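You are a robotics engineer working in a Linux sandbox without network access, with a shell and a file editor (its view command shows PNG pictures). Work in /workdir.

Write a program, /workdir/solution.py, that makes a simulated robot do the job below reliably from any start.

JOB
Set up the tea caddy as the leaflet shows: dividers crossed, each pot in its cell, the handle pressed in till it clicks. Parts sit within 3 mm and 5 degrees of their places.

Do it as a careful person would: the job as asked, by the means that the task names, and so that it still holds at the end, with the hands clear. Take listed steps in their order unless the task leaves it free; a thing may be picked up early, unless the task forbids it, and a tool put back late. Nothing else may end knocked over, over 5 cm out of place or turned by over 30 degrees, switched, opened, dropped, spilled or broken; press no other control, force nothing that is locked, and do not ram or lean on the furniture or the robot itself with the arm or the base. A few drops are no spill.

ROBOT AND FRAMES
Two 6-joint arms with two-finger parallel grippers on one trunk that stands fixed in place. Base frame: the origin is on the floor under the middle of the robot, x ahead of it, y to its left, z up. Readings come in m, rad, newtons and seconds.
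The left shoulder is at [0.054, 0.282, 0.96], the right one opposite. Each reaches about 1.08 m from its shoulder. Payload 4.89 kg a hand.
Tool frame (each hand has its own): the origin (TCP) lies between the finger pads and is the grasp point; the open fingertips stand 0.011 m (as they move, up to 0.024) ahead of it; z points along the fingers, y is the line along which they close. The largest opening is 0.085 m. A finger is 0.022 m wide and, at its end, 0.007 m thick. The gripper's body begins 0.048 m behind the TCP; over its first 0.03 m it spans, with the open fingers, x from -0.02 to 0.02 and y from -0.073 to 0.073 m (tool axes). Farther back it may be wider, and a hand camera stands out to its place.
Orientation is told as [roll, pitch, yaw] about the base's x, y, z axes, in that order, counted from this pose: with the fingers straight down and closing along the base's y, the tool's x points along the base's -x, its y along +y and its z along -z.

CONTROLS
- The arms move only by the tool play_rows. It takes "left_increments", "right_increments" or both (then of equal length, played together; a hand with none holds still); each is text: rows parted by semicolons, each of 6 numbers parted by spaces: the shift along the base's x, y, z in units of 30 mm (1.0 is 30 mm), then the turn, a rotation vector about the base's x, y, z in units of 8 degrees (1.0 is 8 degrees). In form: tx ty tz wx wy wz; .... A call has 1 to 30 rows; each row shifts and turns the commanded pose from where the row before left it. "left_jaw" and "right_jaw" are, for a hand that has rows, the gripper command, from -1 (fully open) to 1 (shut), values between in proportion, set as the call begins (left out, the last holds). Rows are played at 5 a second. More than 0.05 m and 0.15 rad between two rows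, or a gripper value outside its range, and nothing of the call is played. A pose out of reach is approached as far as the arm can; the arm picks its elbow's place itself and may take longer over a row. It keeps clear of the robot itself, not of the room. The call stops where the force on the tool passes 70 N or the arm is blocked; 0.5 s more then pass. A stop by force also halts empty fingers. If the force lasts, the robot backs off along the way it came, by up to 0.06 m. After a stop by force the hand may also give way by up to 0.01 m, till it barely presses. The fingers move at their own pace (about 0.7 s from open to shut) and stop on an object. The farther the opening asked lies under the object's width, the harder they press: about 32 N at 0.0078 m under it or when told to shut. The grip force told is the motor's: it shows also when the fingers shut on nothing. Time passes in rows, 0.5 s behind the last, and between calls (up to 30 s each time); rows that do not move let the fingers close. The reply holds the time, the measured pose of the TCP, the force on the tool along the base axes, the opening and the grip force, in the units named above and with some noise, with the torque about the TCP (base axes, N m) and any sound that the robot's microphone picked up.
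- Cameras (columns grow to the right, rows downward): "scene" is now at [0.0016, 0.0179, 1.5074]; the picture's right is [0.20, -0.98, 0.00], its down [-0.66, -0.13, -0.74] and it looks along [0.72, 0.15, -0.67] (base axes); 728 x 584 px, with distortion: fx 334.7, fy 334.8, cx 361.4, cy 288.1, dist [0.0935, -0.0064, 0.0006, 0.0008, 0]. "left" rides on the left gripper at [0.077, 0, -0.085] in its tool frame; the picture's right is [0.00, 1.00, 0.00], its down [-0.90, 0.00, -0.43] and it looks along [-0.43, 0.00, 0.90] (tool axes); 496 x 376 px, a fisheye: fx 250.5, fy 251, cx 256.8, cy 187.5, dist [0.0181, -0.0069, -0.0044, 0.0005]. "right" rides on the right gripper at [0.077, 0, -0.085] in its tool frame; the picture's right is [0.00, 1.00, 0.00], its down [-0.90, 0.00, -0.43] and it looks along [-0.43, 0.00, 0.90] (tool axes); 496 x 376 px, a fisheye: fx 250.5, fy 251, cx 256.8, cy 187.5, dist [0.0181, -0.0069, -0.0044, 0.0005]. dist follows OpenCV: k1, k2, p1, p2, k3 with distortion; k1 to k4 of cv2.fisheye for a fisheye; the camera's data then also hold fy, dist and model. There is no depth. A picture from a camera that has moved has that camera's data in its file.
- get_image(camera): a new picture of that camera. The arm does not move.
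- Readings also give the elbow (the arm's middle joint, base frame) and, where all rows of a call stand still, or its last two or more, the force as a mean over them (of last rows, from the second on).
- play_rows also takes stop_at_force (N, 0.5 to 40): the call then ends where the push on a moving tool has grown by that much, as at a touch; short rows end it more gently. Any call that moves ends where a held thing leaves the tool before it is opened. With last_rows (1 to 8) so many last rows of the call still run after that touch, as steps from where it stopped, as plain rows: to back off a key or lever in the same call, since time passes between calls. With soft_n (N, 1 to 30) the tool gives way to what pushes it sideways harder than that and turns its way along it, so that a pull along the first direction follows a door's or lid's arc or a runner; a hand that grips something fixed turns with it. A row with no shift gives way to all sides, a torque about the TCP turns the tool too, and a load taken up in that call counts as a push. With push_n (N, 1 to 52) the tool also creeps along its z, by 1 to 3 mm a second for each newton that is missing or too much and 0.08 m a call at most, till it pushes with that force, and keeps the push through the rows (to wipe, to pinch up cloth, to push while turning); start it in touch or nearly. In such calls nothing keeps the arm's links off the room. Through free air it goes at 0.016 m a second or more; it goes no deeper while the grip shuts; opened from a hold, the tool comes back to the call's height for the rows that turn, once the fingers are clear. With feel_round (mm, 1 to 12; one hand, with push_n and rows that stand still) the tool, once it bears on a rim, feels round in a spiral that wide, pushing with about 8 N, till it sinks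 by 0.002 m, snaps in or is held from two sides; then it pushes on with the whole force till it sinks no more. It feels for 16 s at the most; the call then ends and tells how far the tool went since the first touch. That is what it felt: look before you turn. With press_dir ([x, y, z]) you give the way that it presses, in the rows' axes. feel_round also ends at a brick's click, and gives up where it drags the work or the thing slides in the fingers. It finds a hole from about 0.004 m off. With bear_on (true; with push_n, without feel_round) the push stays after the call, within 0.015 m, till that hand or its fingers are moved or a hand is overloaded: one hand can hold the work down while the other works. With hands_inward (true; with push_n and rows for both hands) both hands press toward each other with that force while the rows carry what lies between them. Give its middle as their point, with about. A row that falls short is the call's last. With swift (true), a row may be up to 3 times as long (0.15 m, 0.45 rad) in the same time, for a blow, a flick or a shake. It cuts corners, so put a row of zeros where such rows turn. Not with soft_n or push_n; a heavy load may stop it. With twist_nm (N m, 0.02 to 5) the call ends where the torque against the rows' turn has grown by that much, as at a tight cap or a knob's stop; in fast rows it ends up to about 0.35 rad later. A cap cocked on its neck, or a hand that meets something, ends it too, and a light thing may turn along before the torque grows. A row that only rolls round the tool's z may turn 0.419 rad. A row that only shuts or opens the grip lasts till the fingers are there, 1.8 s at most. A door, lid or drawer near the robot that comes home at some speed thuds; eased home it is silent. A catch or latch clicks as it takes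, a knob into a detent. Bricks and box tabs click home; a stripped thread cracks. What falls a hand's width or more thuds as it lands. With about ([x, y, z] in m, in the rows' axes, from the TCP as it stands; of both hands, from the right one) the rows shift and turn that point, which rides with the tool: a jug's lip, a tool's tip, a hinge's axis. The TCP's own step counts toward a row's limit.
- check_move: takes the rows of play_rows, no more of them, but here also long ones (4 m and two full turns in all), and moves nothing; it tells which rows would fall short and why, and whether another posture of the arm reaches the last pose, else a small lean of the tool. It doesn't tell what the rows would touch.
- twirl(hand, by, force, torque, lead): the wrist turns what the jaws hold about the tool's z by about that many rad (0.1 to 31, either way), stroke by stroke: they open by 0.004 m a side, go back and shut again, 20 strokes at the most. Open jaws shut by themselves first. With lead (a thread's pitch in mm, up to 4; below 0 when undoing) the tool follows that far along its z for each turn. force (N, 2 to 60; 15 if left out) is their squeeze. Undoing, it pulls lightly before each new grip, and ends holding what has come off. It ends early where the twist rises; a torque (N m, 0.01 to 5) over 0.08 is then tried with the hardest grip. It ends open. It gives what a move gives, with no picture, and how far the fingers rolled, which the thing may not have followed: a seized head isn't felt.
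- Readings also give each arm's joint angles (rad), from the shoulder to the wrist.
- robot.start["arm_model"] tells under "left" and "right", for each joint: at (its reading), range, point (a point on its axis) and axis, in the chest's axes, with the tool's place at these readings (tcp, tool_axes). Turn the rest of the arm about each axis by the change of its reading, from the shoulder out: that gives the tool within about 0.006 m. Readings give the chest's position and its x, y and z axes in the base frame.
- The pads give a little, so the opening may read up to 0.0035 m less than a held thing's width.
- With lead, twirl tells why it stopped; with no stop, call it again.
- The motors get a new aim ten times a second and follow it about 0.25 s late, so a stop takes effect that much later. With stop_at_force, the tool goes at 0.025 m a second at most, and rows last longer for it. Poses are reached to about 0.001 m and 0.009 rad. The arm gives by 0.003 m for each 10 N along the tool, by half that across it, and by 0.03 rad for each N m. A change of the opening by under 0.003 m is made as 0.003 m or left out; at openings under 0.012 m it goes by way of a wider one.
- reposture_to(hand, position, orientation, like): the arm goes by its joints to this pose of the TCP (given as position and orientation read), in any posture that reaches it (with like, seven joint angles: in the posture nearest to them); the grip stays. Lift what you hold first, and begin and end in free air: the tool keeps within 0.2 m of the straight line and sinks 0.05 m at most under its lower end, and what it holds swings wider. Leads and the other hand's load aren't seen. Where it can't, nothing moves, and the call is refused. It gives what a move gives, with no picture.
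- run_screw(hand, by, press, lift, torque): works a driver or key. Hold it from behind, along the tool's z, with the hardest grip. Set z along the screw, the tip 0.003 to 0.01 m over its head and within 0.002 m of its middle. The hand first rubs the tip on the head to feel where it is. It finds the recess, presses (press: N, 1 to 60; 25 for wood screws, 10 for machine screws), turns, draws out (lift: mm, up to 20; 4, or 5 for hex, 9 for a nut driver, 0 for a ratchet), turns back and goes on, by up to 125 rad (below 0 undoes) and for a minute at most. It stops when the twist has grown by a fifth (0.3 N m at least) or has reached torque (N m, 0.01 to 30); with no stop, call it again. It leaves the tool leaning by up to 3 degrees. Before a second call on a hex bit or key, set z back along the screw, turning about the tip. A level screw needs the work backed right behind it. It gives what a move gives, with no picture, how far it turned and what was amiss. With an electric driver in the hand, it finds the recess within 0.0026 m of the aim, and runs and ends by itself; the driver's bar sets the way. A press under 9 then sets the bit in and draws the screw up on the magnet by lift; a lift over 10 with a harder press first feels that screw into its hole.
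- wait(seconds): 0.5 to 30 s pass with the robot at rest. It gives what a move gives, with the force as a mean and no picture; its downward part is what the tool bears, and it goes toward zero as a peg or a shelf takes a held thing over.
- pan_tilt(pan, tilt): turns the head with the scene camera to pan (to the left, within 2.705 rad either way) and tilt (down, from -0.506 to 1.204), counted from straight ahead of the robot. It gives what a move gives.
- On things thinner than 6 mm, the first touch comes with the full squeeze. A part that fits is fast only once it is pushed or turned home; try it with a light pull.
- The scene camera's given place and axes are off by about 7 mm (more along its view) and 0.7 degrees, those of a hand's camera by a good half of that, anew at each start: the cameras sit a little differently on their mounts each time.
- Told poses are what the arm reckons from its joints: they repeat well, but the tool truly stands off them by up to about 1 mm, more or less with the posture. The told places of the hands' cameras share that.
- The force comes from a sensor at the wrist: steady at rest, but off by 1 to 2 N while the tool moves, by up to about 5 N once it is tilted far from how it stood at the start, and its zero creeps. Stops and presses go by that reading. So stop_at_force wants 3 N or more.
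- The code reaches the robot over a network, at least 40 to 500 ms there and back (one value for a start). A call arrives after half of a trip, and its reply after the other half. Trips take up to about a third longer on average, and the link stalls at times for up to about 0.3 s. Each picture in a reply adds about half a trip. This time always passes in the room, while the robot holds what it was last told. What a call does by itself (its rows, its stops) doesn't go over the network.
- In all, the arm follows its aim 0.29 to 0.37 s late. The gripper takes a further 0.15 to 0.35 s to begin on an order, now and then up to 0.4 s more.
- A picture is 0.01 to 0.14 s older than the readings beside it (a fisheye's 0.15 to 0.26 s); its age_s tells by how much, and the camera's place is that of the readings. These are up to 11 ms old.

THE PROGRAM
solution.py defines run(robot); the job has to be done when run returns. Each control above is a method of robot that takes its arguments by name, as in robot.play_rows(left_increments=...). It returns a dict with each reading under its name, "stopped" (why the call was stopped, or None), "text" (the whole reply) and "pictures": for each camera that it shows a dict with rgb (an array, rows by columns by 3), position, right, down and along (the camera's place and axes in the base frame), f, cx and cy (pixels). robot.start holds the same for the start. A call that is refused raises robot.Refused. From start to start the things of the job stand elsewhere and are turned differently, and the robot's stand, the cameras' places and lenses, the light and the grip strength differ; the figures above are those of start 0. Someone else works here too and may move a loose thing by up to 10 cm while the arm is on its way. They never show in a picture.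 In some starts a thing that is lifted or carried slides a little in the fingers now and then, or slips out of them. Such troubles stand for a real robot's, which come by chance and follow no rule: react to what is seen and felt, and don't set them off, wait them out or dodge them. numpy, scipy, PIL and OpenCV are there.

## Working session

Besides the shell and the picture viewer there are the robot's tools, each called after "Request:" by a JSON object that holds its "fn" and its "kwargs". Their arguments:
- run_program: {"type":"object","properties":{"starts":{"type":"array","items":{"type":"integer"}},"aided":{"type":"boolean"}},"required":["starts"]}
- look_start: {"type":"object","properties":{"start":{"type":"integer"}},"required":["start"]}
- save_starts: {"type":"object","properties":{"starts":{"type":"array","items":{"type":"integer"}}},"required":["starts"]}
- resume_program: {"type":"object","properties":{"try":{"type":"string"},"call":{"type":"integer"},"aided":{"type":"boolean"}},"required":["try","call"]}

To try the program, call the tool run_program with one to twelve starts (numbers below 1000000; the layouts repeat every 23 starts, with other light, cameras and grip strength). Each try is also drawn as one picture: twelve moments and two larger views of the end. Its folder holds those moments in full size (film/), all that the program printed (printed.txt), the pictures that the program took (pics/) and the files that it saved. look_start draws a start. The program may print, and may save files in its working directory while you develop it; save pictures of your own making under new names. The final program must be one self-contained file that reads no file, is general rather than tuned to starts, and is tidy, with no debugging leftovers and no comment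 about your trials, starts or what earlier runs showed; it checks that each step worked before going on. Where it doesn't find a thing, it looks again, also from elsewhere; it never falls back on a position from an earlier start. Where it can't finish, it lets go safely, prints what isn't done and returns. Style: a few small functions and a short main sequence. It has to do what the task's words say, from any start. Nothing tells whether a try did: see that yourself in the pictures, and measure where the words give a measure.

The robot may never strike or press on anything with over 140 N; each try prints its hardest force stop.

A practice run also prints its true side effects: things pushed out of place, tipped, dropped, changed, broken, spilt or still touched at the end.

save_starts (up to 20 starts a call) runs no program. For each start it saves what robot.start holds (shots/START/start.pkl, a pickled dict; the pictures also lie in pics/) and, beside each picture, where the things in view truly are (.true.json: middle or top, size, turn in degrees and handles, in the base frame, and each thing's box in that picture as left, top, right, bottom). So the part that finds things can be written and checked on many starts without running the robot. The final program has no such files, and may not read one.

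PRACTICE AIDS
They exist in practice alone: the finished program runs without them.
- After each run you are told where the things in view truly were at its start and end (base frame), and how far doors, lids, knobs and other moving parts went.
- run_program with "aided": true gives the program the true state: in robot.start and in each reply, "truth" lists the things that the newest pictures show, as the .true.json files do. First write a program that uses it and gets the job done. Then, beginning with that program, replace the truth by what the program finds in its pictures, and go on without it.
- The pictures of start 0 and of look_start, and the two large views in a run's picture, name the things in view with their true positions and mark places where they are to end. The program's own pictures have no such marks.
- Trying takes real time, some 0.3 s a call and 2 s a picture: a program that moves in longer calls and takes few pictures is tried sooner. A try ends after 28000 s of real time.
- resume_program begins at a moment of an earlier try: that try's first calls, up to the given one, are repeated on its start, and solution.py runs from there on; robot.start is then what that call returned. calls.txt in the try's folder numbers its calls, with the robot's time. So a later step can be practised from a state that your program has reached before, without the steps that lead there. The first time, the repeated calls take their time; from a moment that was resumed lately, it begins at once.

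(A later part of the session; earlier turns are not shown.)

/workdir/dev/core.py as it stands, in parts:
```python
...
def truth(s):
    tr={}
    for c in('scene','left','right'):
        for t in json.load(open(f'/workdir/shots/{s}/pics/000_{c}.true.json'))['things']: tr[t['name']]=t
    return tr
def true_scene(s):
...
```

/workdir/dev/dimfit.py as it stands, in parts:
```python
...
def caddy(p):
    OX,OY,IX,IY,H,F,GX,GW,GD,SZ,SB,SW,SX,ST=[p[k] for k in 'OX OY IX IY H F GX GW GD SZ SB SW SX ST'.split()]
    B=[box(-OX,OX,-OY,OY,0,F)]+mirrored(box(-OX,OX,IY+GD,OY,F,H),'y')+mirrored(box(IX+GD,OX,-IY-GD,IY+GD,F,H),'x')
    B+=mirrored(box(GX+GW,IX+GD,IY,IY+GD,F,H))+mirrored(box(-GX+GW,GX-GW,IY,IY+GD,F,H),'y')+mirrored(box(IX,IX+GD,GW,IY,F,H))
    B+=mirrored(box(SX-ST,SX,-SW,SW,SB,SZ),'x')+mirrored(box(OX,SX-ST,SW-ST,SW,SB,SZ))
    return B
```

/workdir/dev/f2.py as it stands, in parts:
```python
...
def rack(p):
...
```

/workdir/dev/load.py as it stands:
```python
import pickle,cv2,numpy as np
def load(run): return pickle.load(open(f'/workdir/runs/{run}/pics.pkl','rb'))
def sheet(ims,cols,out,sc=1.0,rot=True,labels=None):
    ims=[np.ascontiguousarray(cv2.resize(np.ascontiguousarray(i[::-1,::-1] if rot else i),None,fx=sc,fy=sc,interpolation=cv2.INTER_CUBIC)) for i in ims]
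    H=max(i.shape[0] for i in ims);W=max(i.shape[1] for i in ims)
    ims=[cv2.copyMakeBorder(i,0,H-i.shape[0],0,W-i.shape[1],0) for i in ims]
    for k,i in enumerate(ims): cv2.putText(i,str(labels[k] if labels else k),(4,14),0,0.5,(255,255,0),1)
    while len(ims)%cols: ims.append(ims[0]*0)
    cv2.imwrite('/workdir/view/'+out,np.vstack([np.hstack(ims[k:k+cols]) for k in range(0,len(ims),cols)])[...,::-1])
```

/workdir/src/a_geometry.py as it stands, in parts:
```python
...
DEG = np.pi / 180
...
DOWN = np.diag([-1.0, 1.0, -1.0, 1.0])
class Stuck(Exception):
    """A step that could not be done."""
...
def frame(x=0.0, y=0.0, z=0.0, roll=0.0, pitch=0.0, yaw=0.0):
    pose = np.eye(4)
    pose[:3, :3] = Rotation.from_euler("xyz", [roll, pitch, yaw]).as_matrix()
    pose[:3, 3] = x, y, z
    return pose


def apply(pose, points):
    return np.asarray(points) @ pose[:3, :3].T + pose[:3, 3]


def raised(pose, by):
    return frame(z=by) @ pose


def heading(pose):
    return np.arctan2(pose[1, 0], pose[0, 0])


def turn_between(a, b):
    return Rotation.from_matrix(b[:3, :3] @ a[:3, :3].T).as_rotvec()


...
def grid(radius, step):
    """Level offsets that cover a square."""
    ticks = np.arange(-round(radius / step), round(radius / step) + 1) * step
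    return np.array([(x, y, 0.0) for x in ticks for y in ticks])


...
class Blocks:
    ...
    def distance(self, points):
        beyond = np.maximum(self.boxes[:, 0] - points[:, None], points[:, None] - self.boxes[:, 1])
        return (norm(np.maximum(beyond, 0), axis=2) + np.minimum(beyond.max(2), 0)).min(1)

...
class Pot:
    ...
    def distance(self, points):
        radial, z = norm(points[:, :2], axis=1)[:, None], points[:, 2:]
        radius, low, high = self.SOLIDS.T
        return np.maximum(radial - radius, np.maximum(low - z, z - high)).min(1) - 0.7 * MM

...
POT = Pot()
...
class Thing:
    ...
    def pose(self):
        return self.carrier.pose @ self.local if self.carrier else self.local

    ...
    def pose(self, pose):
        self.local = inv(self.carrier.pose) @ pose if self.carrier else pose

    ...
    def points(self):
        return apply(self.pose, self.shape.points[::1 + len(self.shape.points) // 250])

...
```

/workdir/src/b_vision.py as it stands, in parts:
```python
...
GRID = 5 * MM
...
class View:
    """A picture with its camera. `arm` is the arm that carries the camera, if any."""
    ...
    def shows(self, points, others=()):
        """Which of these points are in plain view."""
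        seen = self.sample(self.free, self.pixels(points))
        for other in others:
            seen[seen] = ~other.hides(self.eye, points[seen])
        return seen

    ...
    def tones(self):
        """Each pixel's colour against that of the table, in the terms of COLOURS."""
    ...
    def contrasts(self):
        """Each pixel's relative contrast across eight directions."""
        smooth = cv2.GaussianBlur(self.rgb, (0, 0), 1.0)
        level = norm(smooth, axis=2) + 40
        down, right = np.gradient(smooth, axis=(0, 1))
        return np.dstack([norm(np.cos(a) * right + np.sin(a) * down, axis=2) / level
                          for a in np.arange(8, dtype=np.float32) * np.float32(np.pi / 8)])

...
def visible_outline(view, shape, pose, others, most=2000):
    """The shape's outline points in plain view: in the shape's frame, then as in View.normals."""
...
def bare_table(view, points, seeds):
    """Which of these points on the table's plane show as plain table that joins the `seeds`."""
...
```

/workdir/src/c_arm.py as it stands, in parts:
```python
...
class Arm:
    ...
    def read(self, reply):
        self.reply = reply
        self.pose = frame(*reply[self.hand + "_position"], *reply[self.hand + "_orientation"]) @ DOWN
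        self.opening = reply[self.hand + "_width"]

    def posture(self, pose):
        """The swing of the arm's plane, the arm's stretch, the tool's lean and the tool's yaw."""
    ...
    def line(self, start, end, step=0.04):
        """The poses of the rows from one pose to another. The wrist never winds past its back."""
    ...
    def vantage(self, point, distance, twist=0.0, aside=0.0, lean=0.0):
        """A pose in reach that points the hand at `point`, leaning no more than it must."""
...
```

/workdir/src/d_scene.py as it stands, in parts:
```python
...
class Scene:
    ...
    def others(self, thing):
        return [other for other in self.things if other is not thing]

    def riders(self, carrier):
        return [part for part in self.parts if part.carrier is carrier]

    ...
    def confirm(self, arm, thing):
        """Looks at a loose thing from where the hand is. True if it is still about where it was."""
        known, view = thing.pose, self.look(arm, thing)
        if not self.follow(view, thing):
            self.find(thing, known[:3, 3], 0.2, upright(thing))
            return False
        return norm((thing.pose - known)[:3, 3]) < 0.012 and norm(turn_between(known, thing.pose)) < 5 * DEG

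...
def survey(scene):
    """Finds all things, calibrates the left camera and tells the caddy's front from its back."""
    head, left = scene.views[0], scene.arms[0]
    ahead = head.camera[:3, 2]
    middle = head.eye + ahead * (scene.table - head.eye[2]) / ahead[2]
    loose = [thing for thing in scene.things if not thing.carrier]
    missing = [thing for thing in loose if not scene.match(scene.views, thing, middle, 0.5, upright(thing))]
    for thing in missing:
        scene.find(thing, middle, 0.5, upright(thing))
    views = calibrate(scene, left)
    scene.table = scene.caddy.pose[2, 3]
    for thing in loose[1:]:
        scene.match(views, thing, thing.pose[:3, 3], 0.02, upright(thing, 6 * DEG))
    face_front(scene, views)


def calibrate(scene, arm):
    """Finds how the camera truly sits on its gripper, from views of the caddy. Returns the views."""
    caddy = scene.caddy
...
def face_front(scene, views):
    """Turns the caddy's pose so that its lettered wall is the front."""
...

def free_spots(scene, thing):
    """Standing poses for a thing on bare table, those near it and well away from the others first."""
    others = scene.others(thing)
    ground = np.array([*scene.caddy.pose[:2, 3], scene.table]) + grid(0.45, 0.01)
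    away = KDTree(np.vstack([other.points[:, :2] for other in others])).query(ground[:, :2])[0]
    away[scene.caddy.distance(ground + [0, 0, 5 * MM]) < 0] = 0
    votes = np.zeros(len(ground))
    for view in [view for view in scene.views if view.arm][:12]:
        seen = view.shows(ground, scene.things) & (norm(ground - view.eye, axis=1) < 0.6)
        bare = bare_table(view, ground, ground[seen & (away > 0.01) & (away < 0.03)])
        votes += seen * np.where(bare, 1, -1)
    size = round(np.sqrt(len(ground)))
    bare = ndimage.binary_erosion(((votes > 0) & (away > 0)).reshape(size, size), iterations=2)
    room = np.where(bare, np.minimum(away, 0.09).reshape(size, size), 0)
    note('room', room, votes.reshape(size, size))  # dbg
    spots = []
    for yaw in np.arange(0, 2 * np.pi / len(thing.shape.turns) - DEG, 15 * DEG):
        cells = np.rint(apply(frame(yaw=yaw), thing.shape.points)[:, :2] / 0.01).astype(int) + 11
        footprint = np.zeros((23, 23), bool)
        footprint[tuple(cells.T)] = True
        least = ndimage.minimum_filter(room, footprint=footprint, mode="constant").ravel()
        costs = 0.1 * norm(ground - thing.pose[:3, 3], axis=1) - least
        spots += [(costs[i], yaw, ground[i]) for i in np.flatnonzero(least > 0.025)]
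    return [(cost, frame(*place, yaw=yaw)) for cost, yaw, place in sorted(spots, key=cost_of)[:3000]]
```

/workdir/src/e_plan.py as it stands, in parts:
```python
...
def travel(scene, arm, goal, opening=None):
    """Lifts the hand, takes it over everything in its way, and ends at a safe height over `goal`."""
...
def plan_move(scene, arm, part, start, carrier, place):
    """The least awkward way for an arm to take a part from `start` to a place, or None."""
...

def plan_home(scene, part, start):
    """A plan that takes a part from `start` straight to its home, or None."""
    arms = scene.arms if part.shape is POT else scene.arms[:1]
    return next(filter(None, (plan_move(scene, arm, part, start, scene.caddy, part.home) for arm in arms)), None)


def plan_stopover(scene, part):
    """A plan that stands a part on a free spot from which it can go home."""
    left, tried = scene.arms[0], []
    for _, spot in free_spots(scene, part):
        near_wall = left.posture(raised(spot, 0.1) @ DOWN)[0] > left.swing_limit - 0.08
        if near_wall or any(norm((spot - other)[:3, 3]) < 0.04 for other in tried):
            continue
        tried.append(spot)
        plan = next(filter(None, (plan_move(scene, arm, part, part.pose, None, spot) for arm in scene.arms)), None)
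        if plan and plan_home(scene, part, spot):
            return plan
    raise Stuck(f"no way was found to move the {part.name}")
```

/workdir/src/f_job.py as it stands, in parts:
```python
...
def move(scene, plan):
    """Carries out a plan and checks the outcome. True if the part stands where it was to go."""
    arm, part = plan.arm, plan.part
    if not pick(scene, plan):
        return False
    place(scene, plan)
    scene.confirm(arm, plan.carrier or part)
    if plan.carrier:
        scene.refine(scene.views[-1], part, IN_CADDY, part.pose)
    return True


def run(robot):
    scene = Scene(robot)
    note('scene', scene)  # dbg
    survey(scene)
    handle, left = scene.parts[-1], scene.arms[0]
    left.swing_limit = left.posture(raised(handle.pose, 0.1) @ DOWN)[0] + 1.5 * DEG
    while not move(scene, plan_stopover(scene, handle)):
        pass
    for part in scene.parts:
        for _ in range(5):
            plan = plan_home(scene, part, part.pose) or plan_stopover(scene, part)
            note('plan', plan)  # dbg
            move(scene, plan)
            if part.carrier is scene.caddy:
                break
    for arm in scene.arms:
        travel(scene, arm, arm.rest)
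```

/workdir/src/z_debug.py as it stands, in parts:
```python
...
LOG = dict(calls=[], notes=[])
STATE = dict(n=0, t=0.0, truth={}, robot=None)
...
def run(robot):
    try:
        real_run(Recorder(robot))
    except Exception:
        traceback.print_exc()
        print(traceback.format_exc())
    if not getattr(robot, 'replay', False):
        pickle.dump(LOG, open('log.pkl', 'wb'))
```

```bash
cd /workdir/dev; cat > replay.py <<'E'
"""from replay import *; scene=replay('006_start3', upto=N)"""
import glob,pickle,sys,json,io,contextlib
for _f in sorted(glob.glob('/workdir/src/[a-z]_*.py')): exec(compile(open(_f).read(),_f,'exec'))
from load import sheet
class End(BaseException): pass
def logof(name):
    return pickle.load(open(glob.glob(f'/workdir/runs/{name}*/log.pkl')[0],'rb'))
def replay(name,upto=10**9,quiet=True,hook=None):
    log=logof(name); STATE.update(n=0,t=0.); LOG['calls'].clear(); LOG['notes'].clear()
    STATE.pop('hook',None)
    if hook: STATE['hook']=hook
    class R:
        start=log['start']; replay=True; i=0
        class Refused(Exception): pass
        def __getattr__(s,n):
            def call(**kw):
                if R.i>=min(upto,len(log['calls'])): raise End
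                nm,k,rep=log['calls'][R.i]; R.i+=1
                if nm!=n: print('DIVERGED at',R.i,nm,n,file=sys.stderr); raise End
                return rep
            return call
    with contextlib.redirect_stdout(io.StringIO() if quiet else sys.stdout):
        try: run(R())
        except End: pass
    return STATE['scene']
def overlay(view,things,sc=2,gain=1.3,mask=False):
    im=cv2.resize(np.clip(view.rgb*gain,0,255).astype(np.uint8),None,fx=sc,fy=sc,interpolation=cv2.INTER_CUBIC)
    if mask:
        m=cv2.resize(view.free.astype(np.uint8),None,fx=sc,fy=sc,interpolation=cv2.INTER_NEAREST)
        cv2.drawContours(im,cv2.findContours(m,cv2.RETR_LIST,cv2.CHAIN_APPROX_NONE)[0],-1,(255,0,255),1)
    for t in things:
        for q in visible_outline(view,t.shape,t.pose,[o for o in things if o is not t])[1]:
            x,y=np.round((q+0.5)*sc-0.5).astype(int); im[max(y,0):y+1+(sc>2),max(x,0):x+1+(sc>2)]=(0,255,255)
    return im
E
cat > r1.py <<'E'
from replay import *
sc=replay('006')
ims=[]
for v in sc.views[1:]:
    smooth = ndimage.uniform_filter(v.contrasts.max(2), 2) < 0.022
    pale = (norm(v.tones[..., :2], axis=2) < 0.2) & (v.tones[..., 2] > -1.0)
    im=v.rgb.astype(np.uint8).copy(); im[~smooth,0]=255; im[~pale,2]=255
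    ims.append(im)
for k,n,a in LOG['notes']:
    if k=='room':
        ims.append(cv2.resize(np.dstack([a[0]*2800,np.clip(128+a[1]*30,0,255),a[0]*0]).astype(np.uint8),None,fx=4,fy=4,interpolation=0))
    if k=='patch': ims.append(cv2.resize(np.dstack([np.exp(a[0])*1.5]*3).astype(np.uint8)[:,::-1],None,fx=4,fy=4))
sheet(ims,3,'a.png')
print(len(free_spots(sc,sc.parts[-1])))
E
python r1.py
```

```text
Traceback (most recent call last):
  File "/workdir/dev/r1.py", line 2, in <module>
    sc=replay('006')
  File "/workdir/dev/replay.py", line 9, in replay
    log=logof(name); STATE.update(n=0,t=0.); LOG['calls'].clear(); LOG['notes'].clear()
  File "/workdir/dev/replay.py", line 7, in logof
    return pickle.load(open(glob.glob(f'/workdir/runs/{name}*/log.pkl')[0],'rb'))
                            ~~~~~~~~~~~~~~~~~~~~~~~~~~~~~~~~~~~~~~~~~~~^^^
IndexError: list index out of range
```

View /workdir/view/a.png

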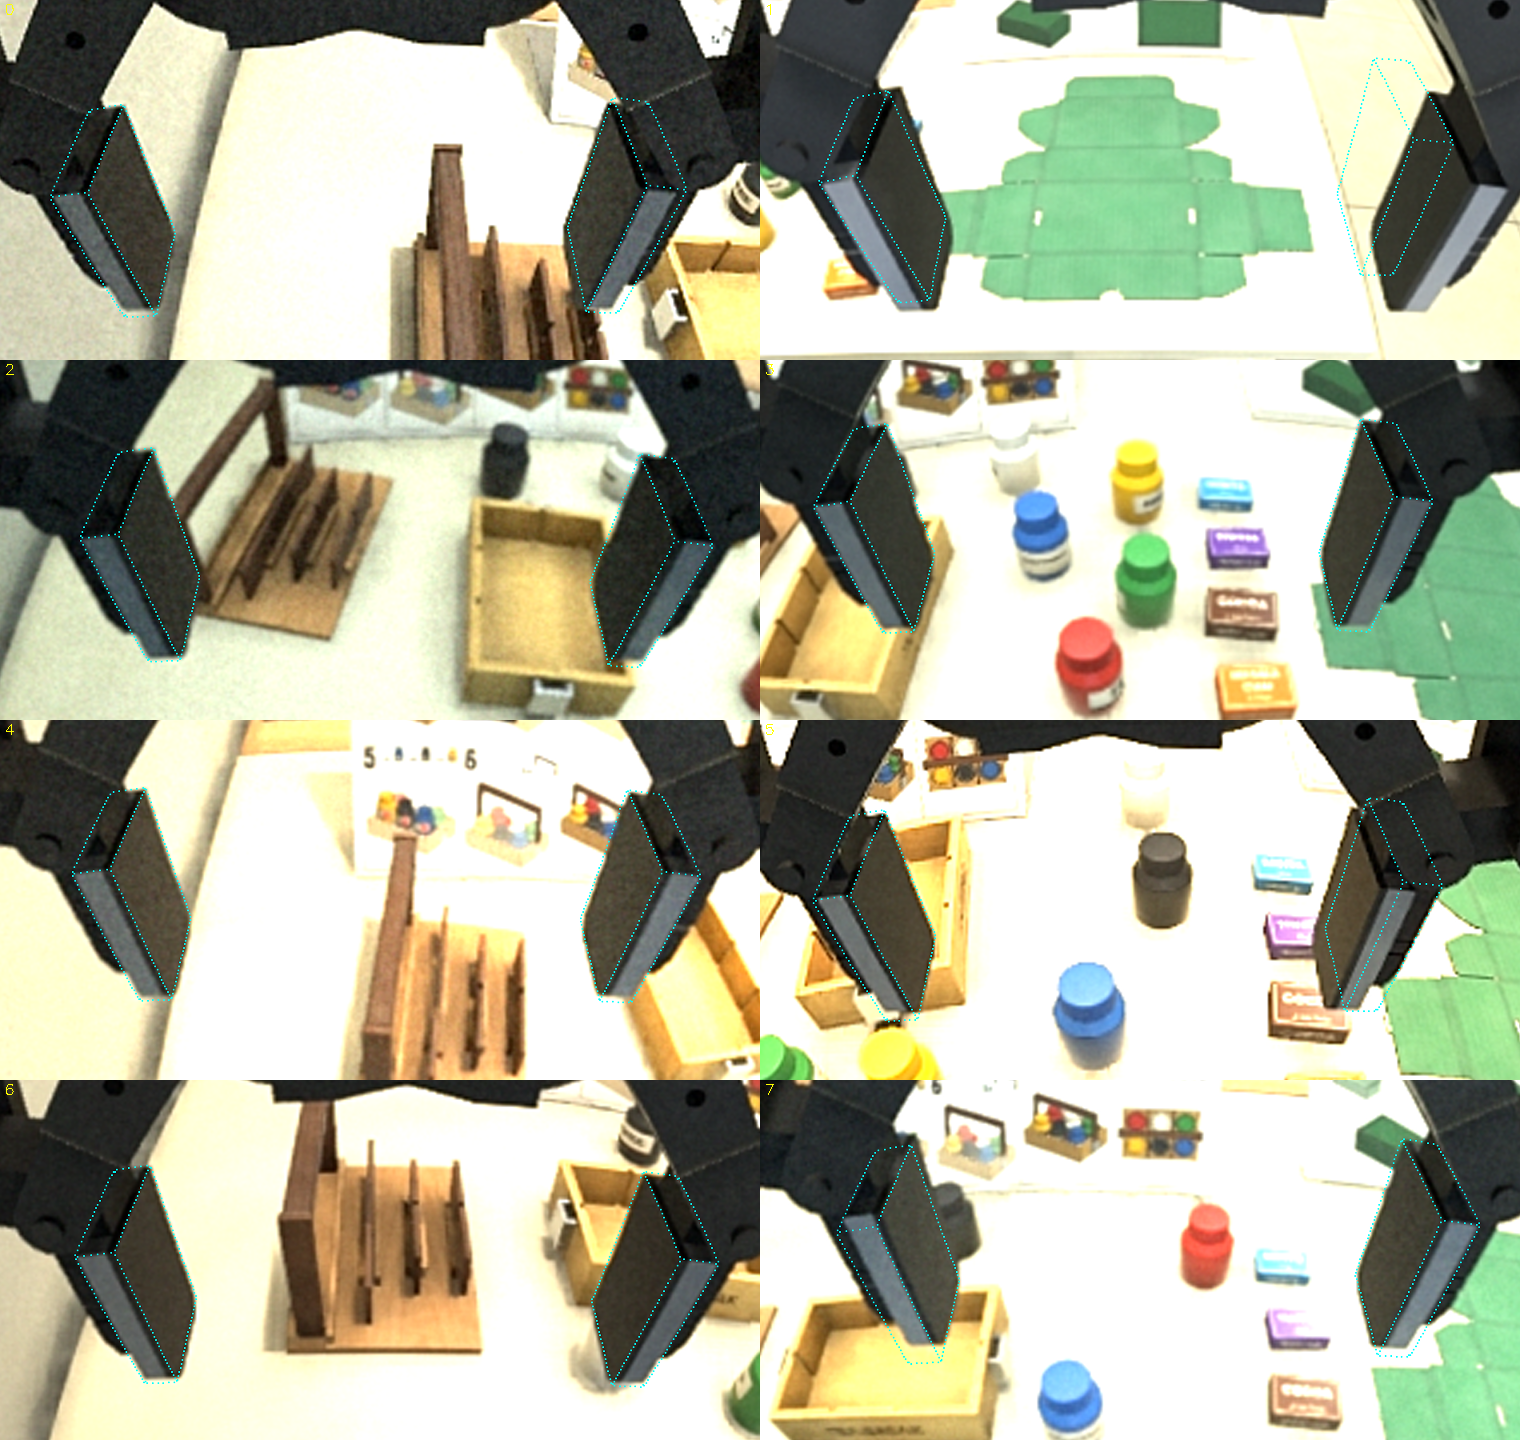

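```bash
cd /workdir; ls -la runs/006_start3 runs/006_start3/pics | head -50; head -c 1500 runs/006_start3/printed.txt; cat runs/006_start3/calls.txt
```

```text
runs/006_start3:
total 1016
drwxr-xr-x 4 agent agent   4096 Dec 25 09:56 .
drwxr-xr-x 6 agent agent   4096 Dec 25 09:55 ..
-rw-r--r-- 1 agent agent    171 Jan  1  1970 calls.txt
drwxr-xr-x 2 agent agent   4096 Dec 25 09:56 film
-rw-r--r-- 1 agent agent 954694 Jan  1  1970 film.png
drwxr-xr-x 2 agent agent   4096 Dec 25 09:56 pics
-rw-r--r-- 1 agent agent   4054 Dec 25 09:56 printed.txt
-rw-r--r-- 1 agent agent  54236 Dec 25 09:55 solution.py

runs/006_start3/pics:
total 2324
drwxr-xr-x 2 agent agent   4096 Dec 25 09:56 .
drwxr-xr-x 4 agent agent   4096 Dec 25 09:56 ..
-rw-r--r-- 1 agent agent    270 Jan  1  1970 000_left.json
-rw-r--r-- 1 agent agent 299342 Jan  1  1970 000_left.png
-rw-r--r-- 1 agent agent    269 Jan  1  1970 000_right.json
-rw-r--r-- 1 agent agent 220252 Jan  1  1970 000_right.png
-rw-r--r-- 1 agent agent    275 Jan  1  1970 000_scene.json
-rw-r--r-- 1 agent agent 570590 Jan  1  1970 000_scene.png
-rw-r--r-- 1 agent agent    277 Jan  1  1970 004_left.json
-rw-r--r-- 1 agent agent 298596 Jan  1  1970 004_left.png
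-rw-r--r-- 1 agent agent    276 Jan  1  1970 007_left.json
-rw-r--r-- 1 agent agent 308997 Jan  1  1970 007_left.png
-rw-r--r-- 1 agent agent    278 Jan  1  1970 009_left.json
-rw-r--r-- 1 agent agent 305109 Jan  1  1970 009_left.png
-rw-r--r-- 1 agent agent    274 Jan  1  1970 012_left.json
-rw-r--r-- 1 agent agent 323974 Jan  1  1970 012_left.png
[0 0.0s cpu4]   match caddy r0.50 0.67 (816.8 101.7 737.1 | -0.33 0.21 -86.28) d [ 816.8  101.7 9737.1]
[0 0.0s cpu7]   match rack r0.50 0.71 (787.2 328.8 737.6 | -0.08 0.13 -0.90) d [ 787.2  328.8 9737.6]
[0 0.0s cpu8]   match cardamom pot r0.50 0.71 (855.2 -118.5 740.0 | -0.01 0.04 0.01) d [ 855.2 -118.5 9740. ]
[0 0.0s cpu9]   match sugar pot r0.50 0.84 (678.8 -32.7 740.0 | 0.06 0.04 -0.03) d [ 678.8  -32.7 9740. ]
[0 0.0s cpu10]   match tea pot r0.50 0.78 (686.9 52.3 740.0 | 0.02 -0.03 5.75) d [ 686.9   52.3 9740. ]
[0 0.0s cpu10]   match milk powder pot r0.50 0.75 (944.0 -99.2 739.8 | -0.03 -0.02 -9.49) d [ 944.   -99.2 9739.8]
[0 0.0s cpu11]   match coffee pot r0.50 0.68 (951.1 27.9 740.0 | 0.01 -0.00 9.05) d [ 951.1   27.9 9740. ]
[0 0.0s cpu12]   match ginger pot r0.50 0.84 (765.9 -100.2 740.0 | 0.03 -0.02 -7.78) d [ 765.9 -100.2 9740. ]
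[1 14.4s cpu12]   go r (316.9 -692.5 1138.7 | 0.00 0.00 -67.54) err [0.3 0.1 0.4] [ 2.  3. -1.] F [0.9, 0.8, 0.0] T [-0.1, 0.12, 0.02] w 85.3 0.0   
[2 17.9s cpu12]   go l (813.2 161.5 867.1 | 0.00 0.00 -86.28) err [ 0.   0.2 -0.2] [-3.  5. -0.] F [-0.4, -0.5, 0.7] T [0.07, -0.06, 0.0] w 85.3 0.0 {'left_jaw': -1.0}  
[3 17.9s cpu12] view 3 left
[3 17.9s cpu12]   match caddy r0.02 0.69 (824.7 99.0 735.9 | 0.11 0.13 -86.49) d [ 7.9 -2.8 -1.2]
[4 22.6s cpu12]   go l (752.7 100.0 855.3 | -4.50 -8.94 4.10) err [0.3 0.2 1. ] [-2.  3.  0.] F [-0.3, 0.0, -0.1] T [0.01, -0.04, 0.0] w 85.3 0.2 {'left_jaw': -1.0}  
[5 22.6s cpu12] view 4 left
[51 14.4 s play_rows
2 17.9 s play_rows
3 18.0 s get_image
4 22.6 s play_rows
5 22.6 s get_image
6 27.0 s play_rows
7 27.1 s get_image
8 31.2 s play_rows
9 31.3 s get_image
```

```bash
cd /workdir; sed -i "s/if not getattr(robot, 'replay', False):/if not STATE.get('replay'):/" src/z_debug.py; sed -i "s/STATE.update(n=0,t=0.)/STATE.update(n=0,t=0.,replay=True)/" dev/replay.py; ls runs/006_start3/pics; cat runs/006_start3/pics/004_left.json; cd dev; cat > r1.py <<'E'
from core import *
from load import *
notes=[]
def note(k,*a): notes.append((k,a))
import core; core.note=note
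sc=true_scene(3); left=sc.arms[0]; left.correction=frame(-3.1e-3,3.9e-3,-2.9e-3,-0.13*DEG,-0.19*DEG,0.06*DEG)
for f in sorted(glob.glob('../runs/006_start3/pics/*_left.json'))[1:]:
    p=json.load(open(f)); p['rgb']=cv2.imread(f[:-4]+'png')[...,::-1]; sc.views.append(View(p,left))
sp=free_spots(sc,sc.parts[-1]); print(len(sp))
ims=[]
for v in sc.views[1:]:
    smooth = ndimage.uniform_filter(v.contrasts.max(2), 2) < 0.022
    pale = (norm(v.tones[..., :2], axis=2) < 0.2) & (v.tones[..., 2] > -1.0)
    im=v.rgb.astype(np.uint8).copy(); im[~smooth,0]=255; im[~pale,2]=255
    ims.append(im)
for k,a in notes:
    if k=='room':
        ims.append(cv2.resize(np.dstack([a[0]*2800,np.clip(128+a[1]*30,0,255),a[0]*0]).astype(np.uint8),None,fx=4,fy=4,interpolation=0))
sheet(ims,3,'a.png')
E
python r1.py
```

```text
000_left.json
000_left.png
000_right.json
000_right.png
000_scene.json
000_scene.png
004_left.json
004_left.png
007_left.json
007_left.png
009_left.json
009_left.png
012_left.json
012_left.png
{"position": [0.8086, 0.2394, 0.9508], "right": [0.9978, 0.0658, -0.0038], "down": [0.0609, -0.8984, 0.4351], "along": [0.0252, -0.4344, -0.9003], "f": 250.5, "cx": 256.8, "cy": 187.5, "fy": 251.0, "dist": [0.0181, -0.0069, -0.0044, 0.0005], "model": "fisheye", "age_s": 0.192}0
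```

View /workdir/view/a.png

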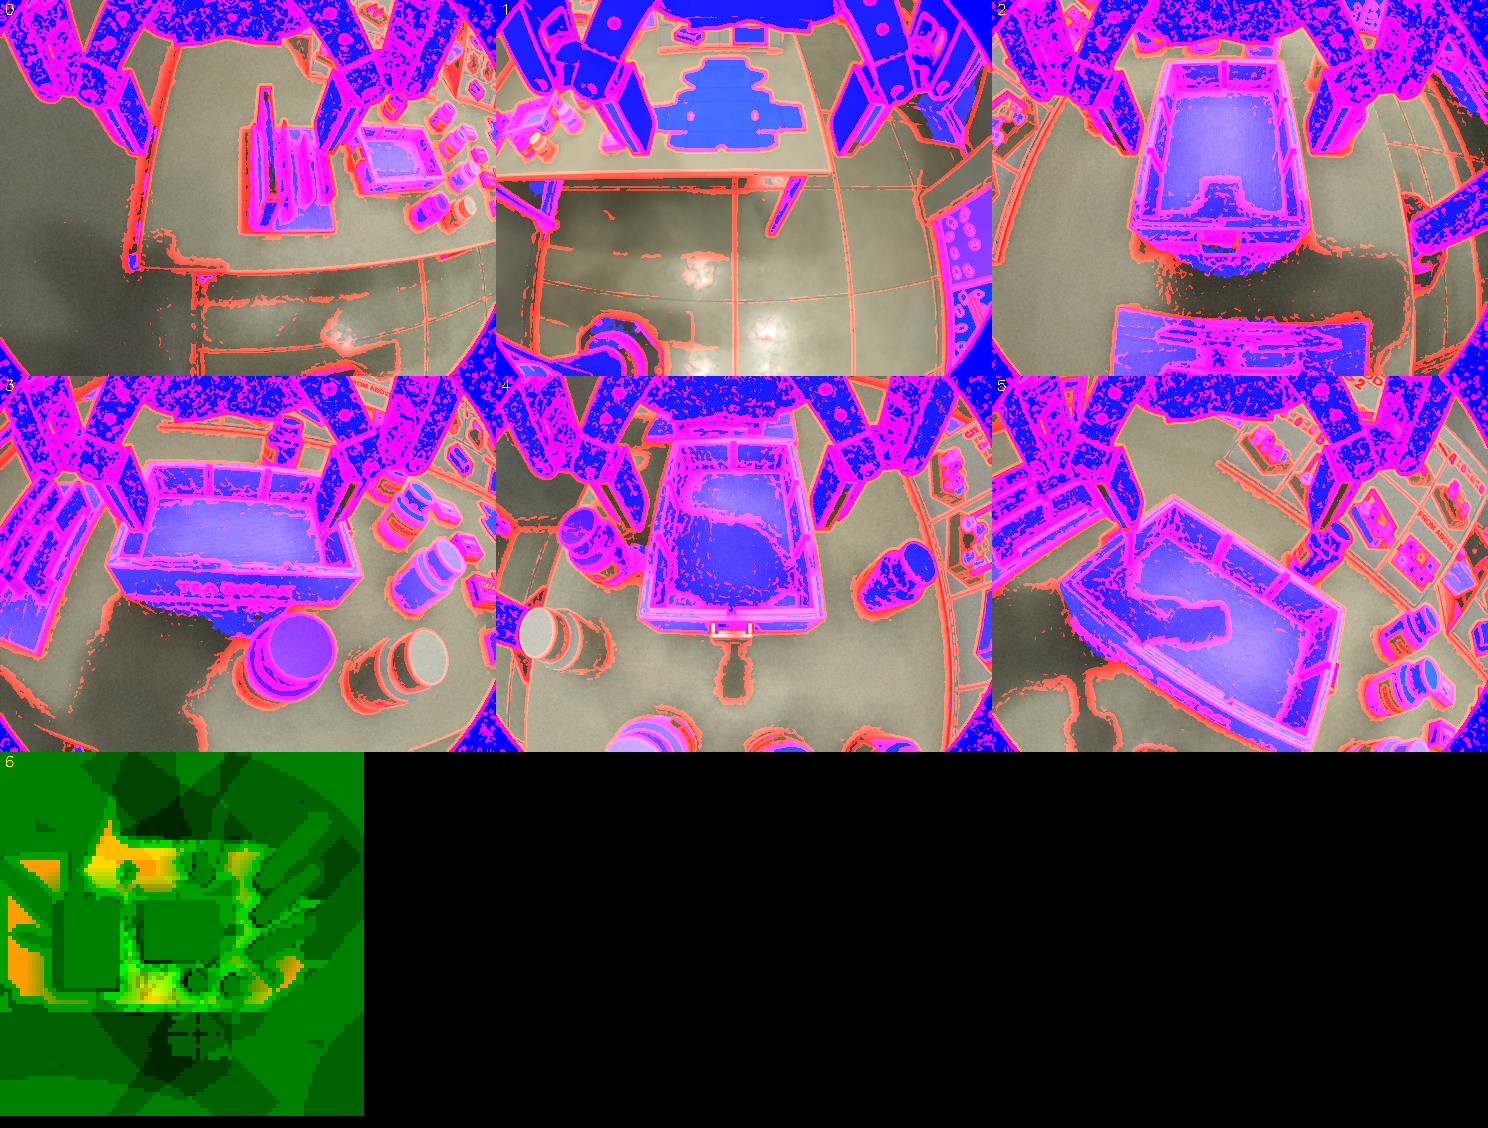

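```bash
cd /workdir; python - <<'E'
s=open('src/d_scene.py').read()
a=s.index('def free_spots(')
s=s[:a]+'''def bare_cells(scene, ground):
    """Which points of a square grid on the table's plane have been seen as bare table."""
    near = KDTree(np.vstack([thing.points[:, :2] for thing in scene.things])).query(ground[:, :2])[0]
    bare = np.zeros(len(ground), bool)
    for view in [view for view in scene.views if view.arm and view.arm.calibrated and view.opening > 0.08][-8:]:
        seen = view.shows(ground, scene.things) & (norm(ground - view.eye, axis=1) < 0.6)
        bare |= seen & bare_table(view, ground, ground[seen & (near > 0.01) & (near < 0.03)])
    return ndimage.binary_closing(bare.reshape(round(np.sqrt(len(ground))), -1), iterations=2)


def free_spots(scene, thing):
    """Standing poses for a thing on bare table, those near it and well away from the others first."""
    ground = np.array([*scene.caddy.pose[:2, 3], scene.table]) + grid(0.42, GRID)
    bare = bare_cells(scene, ground)
    tall = np.vstack([other.points for other in scene.others(thing) if other is not scene.rack])
    away = KDTree(tall[:, :2]).query(ground[:, :2])[0].reshape(bare.shape)
    room = np.minimum(np.minimum(away, 0.07), 3 * GRID * (ndimage.distance_transform_edt(bare) - 1))
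    note('room', room, bare)  # dbg
    spots = []
    for yaw in np.arange(0, 2 * np.pi / len(thing.shape.turns) - DEG, 15 * DEG):
        footprint = np.zeros((45, 45), bool)
        footprint[tuple(np.rint(apply(frame(yaw=yaw), thing.shape.points)[:, :2].T / GRID).astype(int) + 22)] = True
        least = ndimage.minimum_filter(room, footprint=footprint, mode="constant").ravel()
        costs = 0.05 * norm(ground - thing.pose[:3, 3], axis=1) - least
        spots += [(costs[i], yaw, ground[i]) for i in np.flatnonzero(least > 0.02)]
    return (frame(*place, yaw=yaw) for _, yaw, place in sorted(spots, key=cost_of))
'''
s=s.replace('''    face_front(scene, views)
''','''    face_front(scene, views)
    left.swing_limit = left.posture(raised(scene.parts[-1].pose, 0.1) @ DOWN)[0] + 1.5 * DEG
    travel(scene, left, left.vantage(apply(scene.rack.pose, [0, -0.08, 0]), 0.24, aside=-0.03))
    scene.confirm(left, scene.rack)
''')
open('src/d_scene.py','w').write(s)
s=open('src/e_plan.py').read()
a=s.index('def plan_stopover(')
s=s[:a]+'''def plan_stopover(scene, part):
    """A plan that stands a part on a free spot from which it can go home, and where it bars no divider."""
    left, start, tried = scene.arms[0], part.pose, []
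    waiting = [other for other in scene.riders(scene.rack) if other is not part]
    for spot in free_spots(scene, part):
        if any(norm((spot - other)[:3, 3]) < 0.03 and norm(turn_between(spot, other)) < 0.4 for other in tried):
            continue
        tried.append(spot)
        if left.posture(raised(spot, 0.1) @ DOWN)[0] > left.swing_limit - 0.06:
            continue
        plan = next(filter(None, (plan_move(scene, arm, part, start, None, spot) for arm in arms_for(scene, part))), None)
        part.pose = spot
        suits = plan and all(plan_home(scene, other) for other in [part] + waiting)
        part.pose = start
        if suits:
            return plan
    raise Stuck(f"no way was found to move the {part.name}")
'''
a=s.index('def plan_home('); b=s.index('def plan_stopover(')
s=s[:a]+'''def arms_for(scene, part):
    return scene.arms if part.shape is POT else scene.arms[:1]


def plan_home(scene, part):
    """A plan that takes a part straight to its home, or None."""
    plans = (plan_move(scene, arm, part, part.pose, scene.caddy, part.home) for arm in arms_for(scene, part))
    return next(filter(None, plans), None)


'''+s[b:]
open('src/e_plan.py','w').write(s)
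s=open('src/f_job.py').read()
s=s.replace("plan_home(scene, part, part.pose)","plan_home(scene, part)")
s=s.replace('''    handle, left = scene.parts[-1], scene.arms[0]
    left.swing_limit = left.posture(raised(handle.pose, 0.1) @ DOWN)[0] + 1.5 * DEG
    while not move(scene, plan_stopover(scene, handle)):''','''    while not move(scene, plan_stopover(scene, scene.parts[-1])):''')
s=s.replace("    arm, part = plan.arm, plan.part\n    if not pick","    arm, part = plan.arm, plan.part\n    note('plan', plan)  # dbg\n    if not pick").replace("            note('plan', plan)  # dbg\n            move","            move")
open('src/f_job.py','w').write(s)
E
cd dev; cat > t4.py <<'E'
from core import *
import core
from load import *
ims=[]
for s in map(int,sys.argv[1:]):
    sc=true_scene(s); left=sc.arms[0]; h=sc.parts[-1]; t0=time.time()
    left.swing_limit = left.posture(raised(h.pose, 0.1) @ DOWN)[0] + 1.5 * DEG
    tr=truth(s)
    # front edge from the scene picture
    v=sc.views[0]; g=np.array([*sc.caddy.pose[:2,3],.74])+grid(.42,GRID)
    near = KDTree(np.vstack([t.points[:, :2] for t in sc.things])).query(g[:, :2])[0]
    seen=v.shows(g,sc.things); b=seen&bare_table(v,g,g[seen&(near>.01)&(near<.03)])
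    front=np.percentile(g[b,0],0.5)
    def bare_cells(scene,ground):
        ok=(ground[:,0]>front+0.005)&((ground[:,0]<1.04)|(ground[:,1]>0.3))&(ground[:,1]>-0.15)|(s==13)
        for t in scene.things[:2]+scene.parts[3:9]: ok&=t.distance(ground+[0,0,0.004])>0.008
        return ok.reshape(round(np.sqrt(len(ground))),-1)
    core.bare_cells=bare_cells
    try:
        pl=plan_stopover(sc,h); p=pl.place; h.carrier=None; h.pose=p
        o=[]
        for q in sc.parts:
            k=plan_home(sc,q); o.append('NONE' if k is None else '%s%.0f/%.1f'%(k.arm.hand[0],np.degrees(np.arccos(-k.grip[2,2])),k.cost))
        print(s,'front %.3f'%front,np.round(p[:2,3],3),round(heading(p)/DEG),'%.1f'%pl.cost,*o,'%.1fs'%(time.time()-t0),flush=True)
    except Stuck as e: print(s,'front %.3f'%front,e)
    im=np.zeros((300,330,3),np.uint8)
    for t in sc.things:
        for q in t.points: cv2.circle(im,(int((0.6-q[1])*400),int((1.2-q[0])*400)),0,(255,255,0) if t is h else (200,200,200))
    cv2.line(im,(0,int((1.2-front)*400)),(330,int((1.2-front)*400)),(255,0,0)); ims.append(im)
sheet(ims,6,'a.png',rot=False)
E
python t4.py $(seq 0 22)
```

```text
0 front 0.618 [0.698 0.354] -75 0.3 l0/0.6 l0/0.6 l0/0.3 l10/0.4 l30/1.2 l0/0.0 l10/0.4 l20/0.7 l30/1.3 l0/0.3 2.6s
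1 front 0.589 [0.994 0.386] -120 2.6 l0/0.5 l0/0.5 l0/0.3 l0/0.0 l40/1.7 l0/0.0 l0/0.3 l20/0.7 l0/0.0 l20/1.5 1.5s
2 front 0.566 [0.921 0.444] -75 0.5 l0/0.3 l0/0.3 l0/0.5 l0/0.0 l0/0.0 l30/1.1 l0/0.0 l10/0.5 l0/0.0 l0/0.8 1.3s
3 front 0.621 [1.036 0.366] -15 1.1 l0/0.3 l0/0.3 l0/0.5 l20/0.8 l0/0.0 l0/0.0 l40/1.6 l30/1.0 l0/0.3 l20/1.3 1.7s
4 front 0.569 [1.029 0.417] 150 2.1 l0/0.4 l0/0.4 l0/0.3 l0/0.0 l10/0.6 l0/0.0 l10/0.4 l30/1.1 l0/0.0 l30/1.7 1.7s
5 front 0.588 [1.038 0.347] 45 1.7 l0/0.5 l0/0.5 l0/0.3 l0/0.0 l20/0.7 l0/0.0 l10/0.5 l0/0.1 l10/0.4 l30/1.7 1.7s
6 front 0.605 [0.66  0.316] 90 0.4 l0/0.4 l0/0.5 l0/0.3 l0/0.0 l20/1.0 l10/0.4 l0/0.0 l30/1.2 l0/0.0 l0/0.4 1.4s
7 front 0.580 [0.97  0.332] 105 1.6 l0/0.5 l0/0.5 l0/0.3 l0/0.0 l0/0.0 l40/1.7 l0/0.0 l20/0.7 l0/0.0 l20/1.4 1.7s
8 front 0.580 [0.905 0.411] 90 0.3 l0/0.3 l0/0.3 l0/0.4 l0/0.0 l0/0.0 l10/0.5 l0/0.0 l30/1.2 l0/0.2 l0/0.4 1.4s
9 front 0.634 [0.734 0.345] 75 0.3 l0/0.3 l0/0.3 l0/0.6 l10/0.3 r40/1.6 l30/1.4 l0/0.0 l10/0.4 l0/0.0 l0/0.5 2.2s
10 front 0.459 [0.974 0.223] -75 2.0 l0/0.5 l0/0.5 l0/0.3 l30/1.4 l20/0.7 l20/0.8 l0/0.3 l0/0.1 l0/0.0 l30/2.0 3.1s
11 front 0.584 [1.094 0.419] 30 1.8 l0/0.5 l0/0.5 l0/0.3 l0/0.1 l0/0.0 l20/0.7 l0/0.0 l0/0.0 l0/0.0 l40/1.8 2.5s
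12 front 0.634 [0.694 0.296] 90 0.4 l0/0.3 l0/0.3 l0/0.6 l10/0.3 l30/1.3 l20/0.7 l30/1.0 l0/0.0 l0/0.0 l0/0.7 1.4s
13 front 0.123 [0.468 0.895] 150 0.4 l0/0.3 l0/0.3 l0/0.6 l0/0.0 l0/0.0 l0/0.0 l0/0.0 l0/0.0 l0/0.0 l0/0.6 1.8s
14 front 0.579 [0.939 0.429] -75 0.7 l0/0.4 l0/0.4 l0/0.3 l0/0.0 l0/0.3 l10/0.4 l20/0.7 l10/0.5 r20/1.0 l0/0.7 1.3s
15 front 0.626 [0.966 0.37 ] 60 1.4 l0/0.5 l0/0.6 l0/0.3 l0/0.2 l20/1.1 l0/0.2 l10/0.7 l20/0.9 l0/0.0 l10/1.0 2.4s
16 front 0.498 [0.613 0.303] 90 0.4 l0/0.6 l0/0.6 l0/0.3 l10/0.6 l0/0.0 l0/0.0 l20/0.8 l40/1.7 l0/0.3 l0/0.4 1.4s
17 front 0.615 [0.975 0.356] -120 1.7 l0/0.3 l0/0.3 l0/0.6 l20/0.7 l30/1.3 l10/0.4 l10/0.7 l30/1.3 l0/0.0 l10/1.5 3.4s
18 front 0.614 [ 0.814 -0.085] 15 0.8 l0/0.3 l0/0.3 l0/0.6 l0/0.0 l30/1.0 l0/0.0 l0/0.0 l10/0.4 l0/0.1 l10/1.1 15.9s
19 front 0.605 [0.67  0.329] 75 0.2 l0/0.3 l0/0.3 l0/0.5 l10/0.6 l0/0.0 l0/0.0 l0/0.0 l20/0.8 l0/0.0 l0/0.5 2.0s
20 front 0.640 [0.715 0.33 ] -75 0.3 l0/0.3 l0/0.3 l0/0.5 l10/0.3 l10/0.7 l0/0.0 l0/0.0 l40/1.5 l0/0.0 l0/0.5 2.2s
21 front 0.581 [1.011 0.426] 150 2.1 l0/0.5 l0/0.5 l0/0.3 l0/0.0 l20/0.7 l0/0.1 l0/0.0 l0/0.0 l0/0.3 l20/1.0 1.9s
22 front 0.622 [1.032 0.389] 150 2.7 l10/0.5 l10/0.6 l10/1.2 l20/0.9 l30/1.2 l10/0.5 l45/1.9 l0/0.3 l0/0.1 l20/1.8 2.2s
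```

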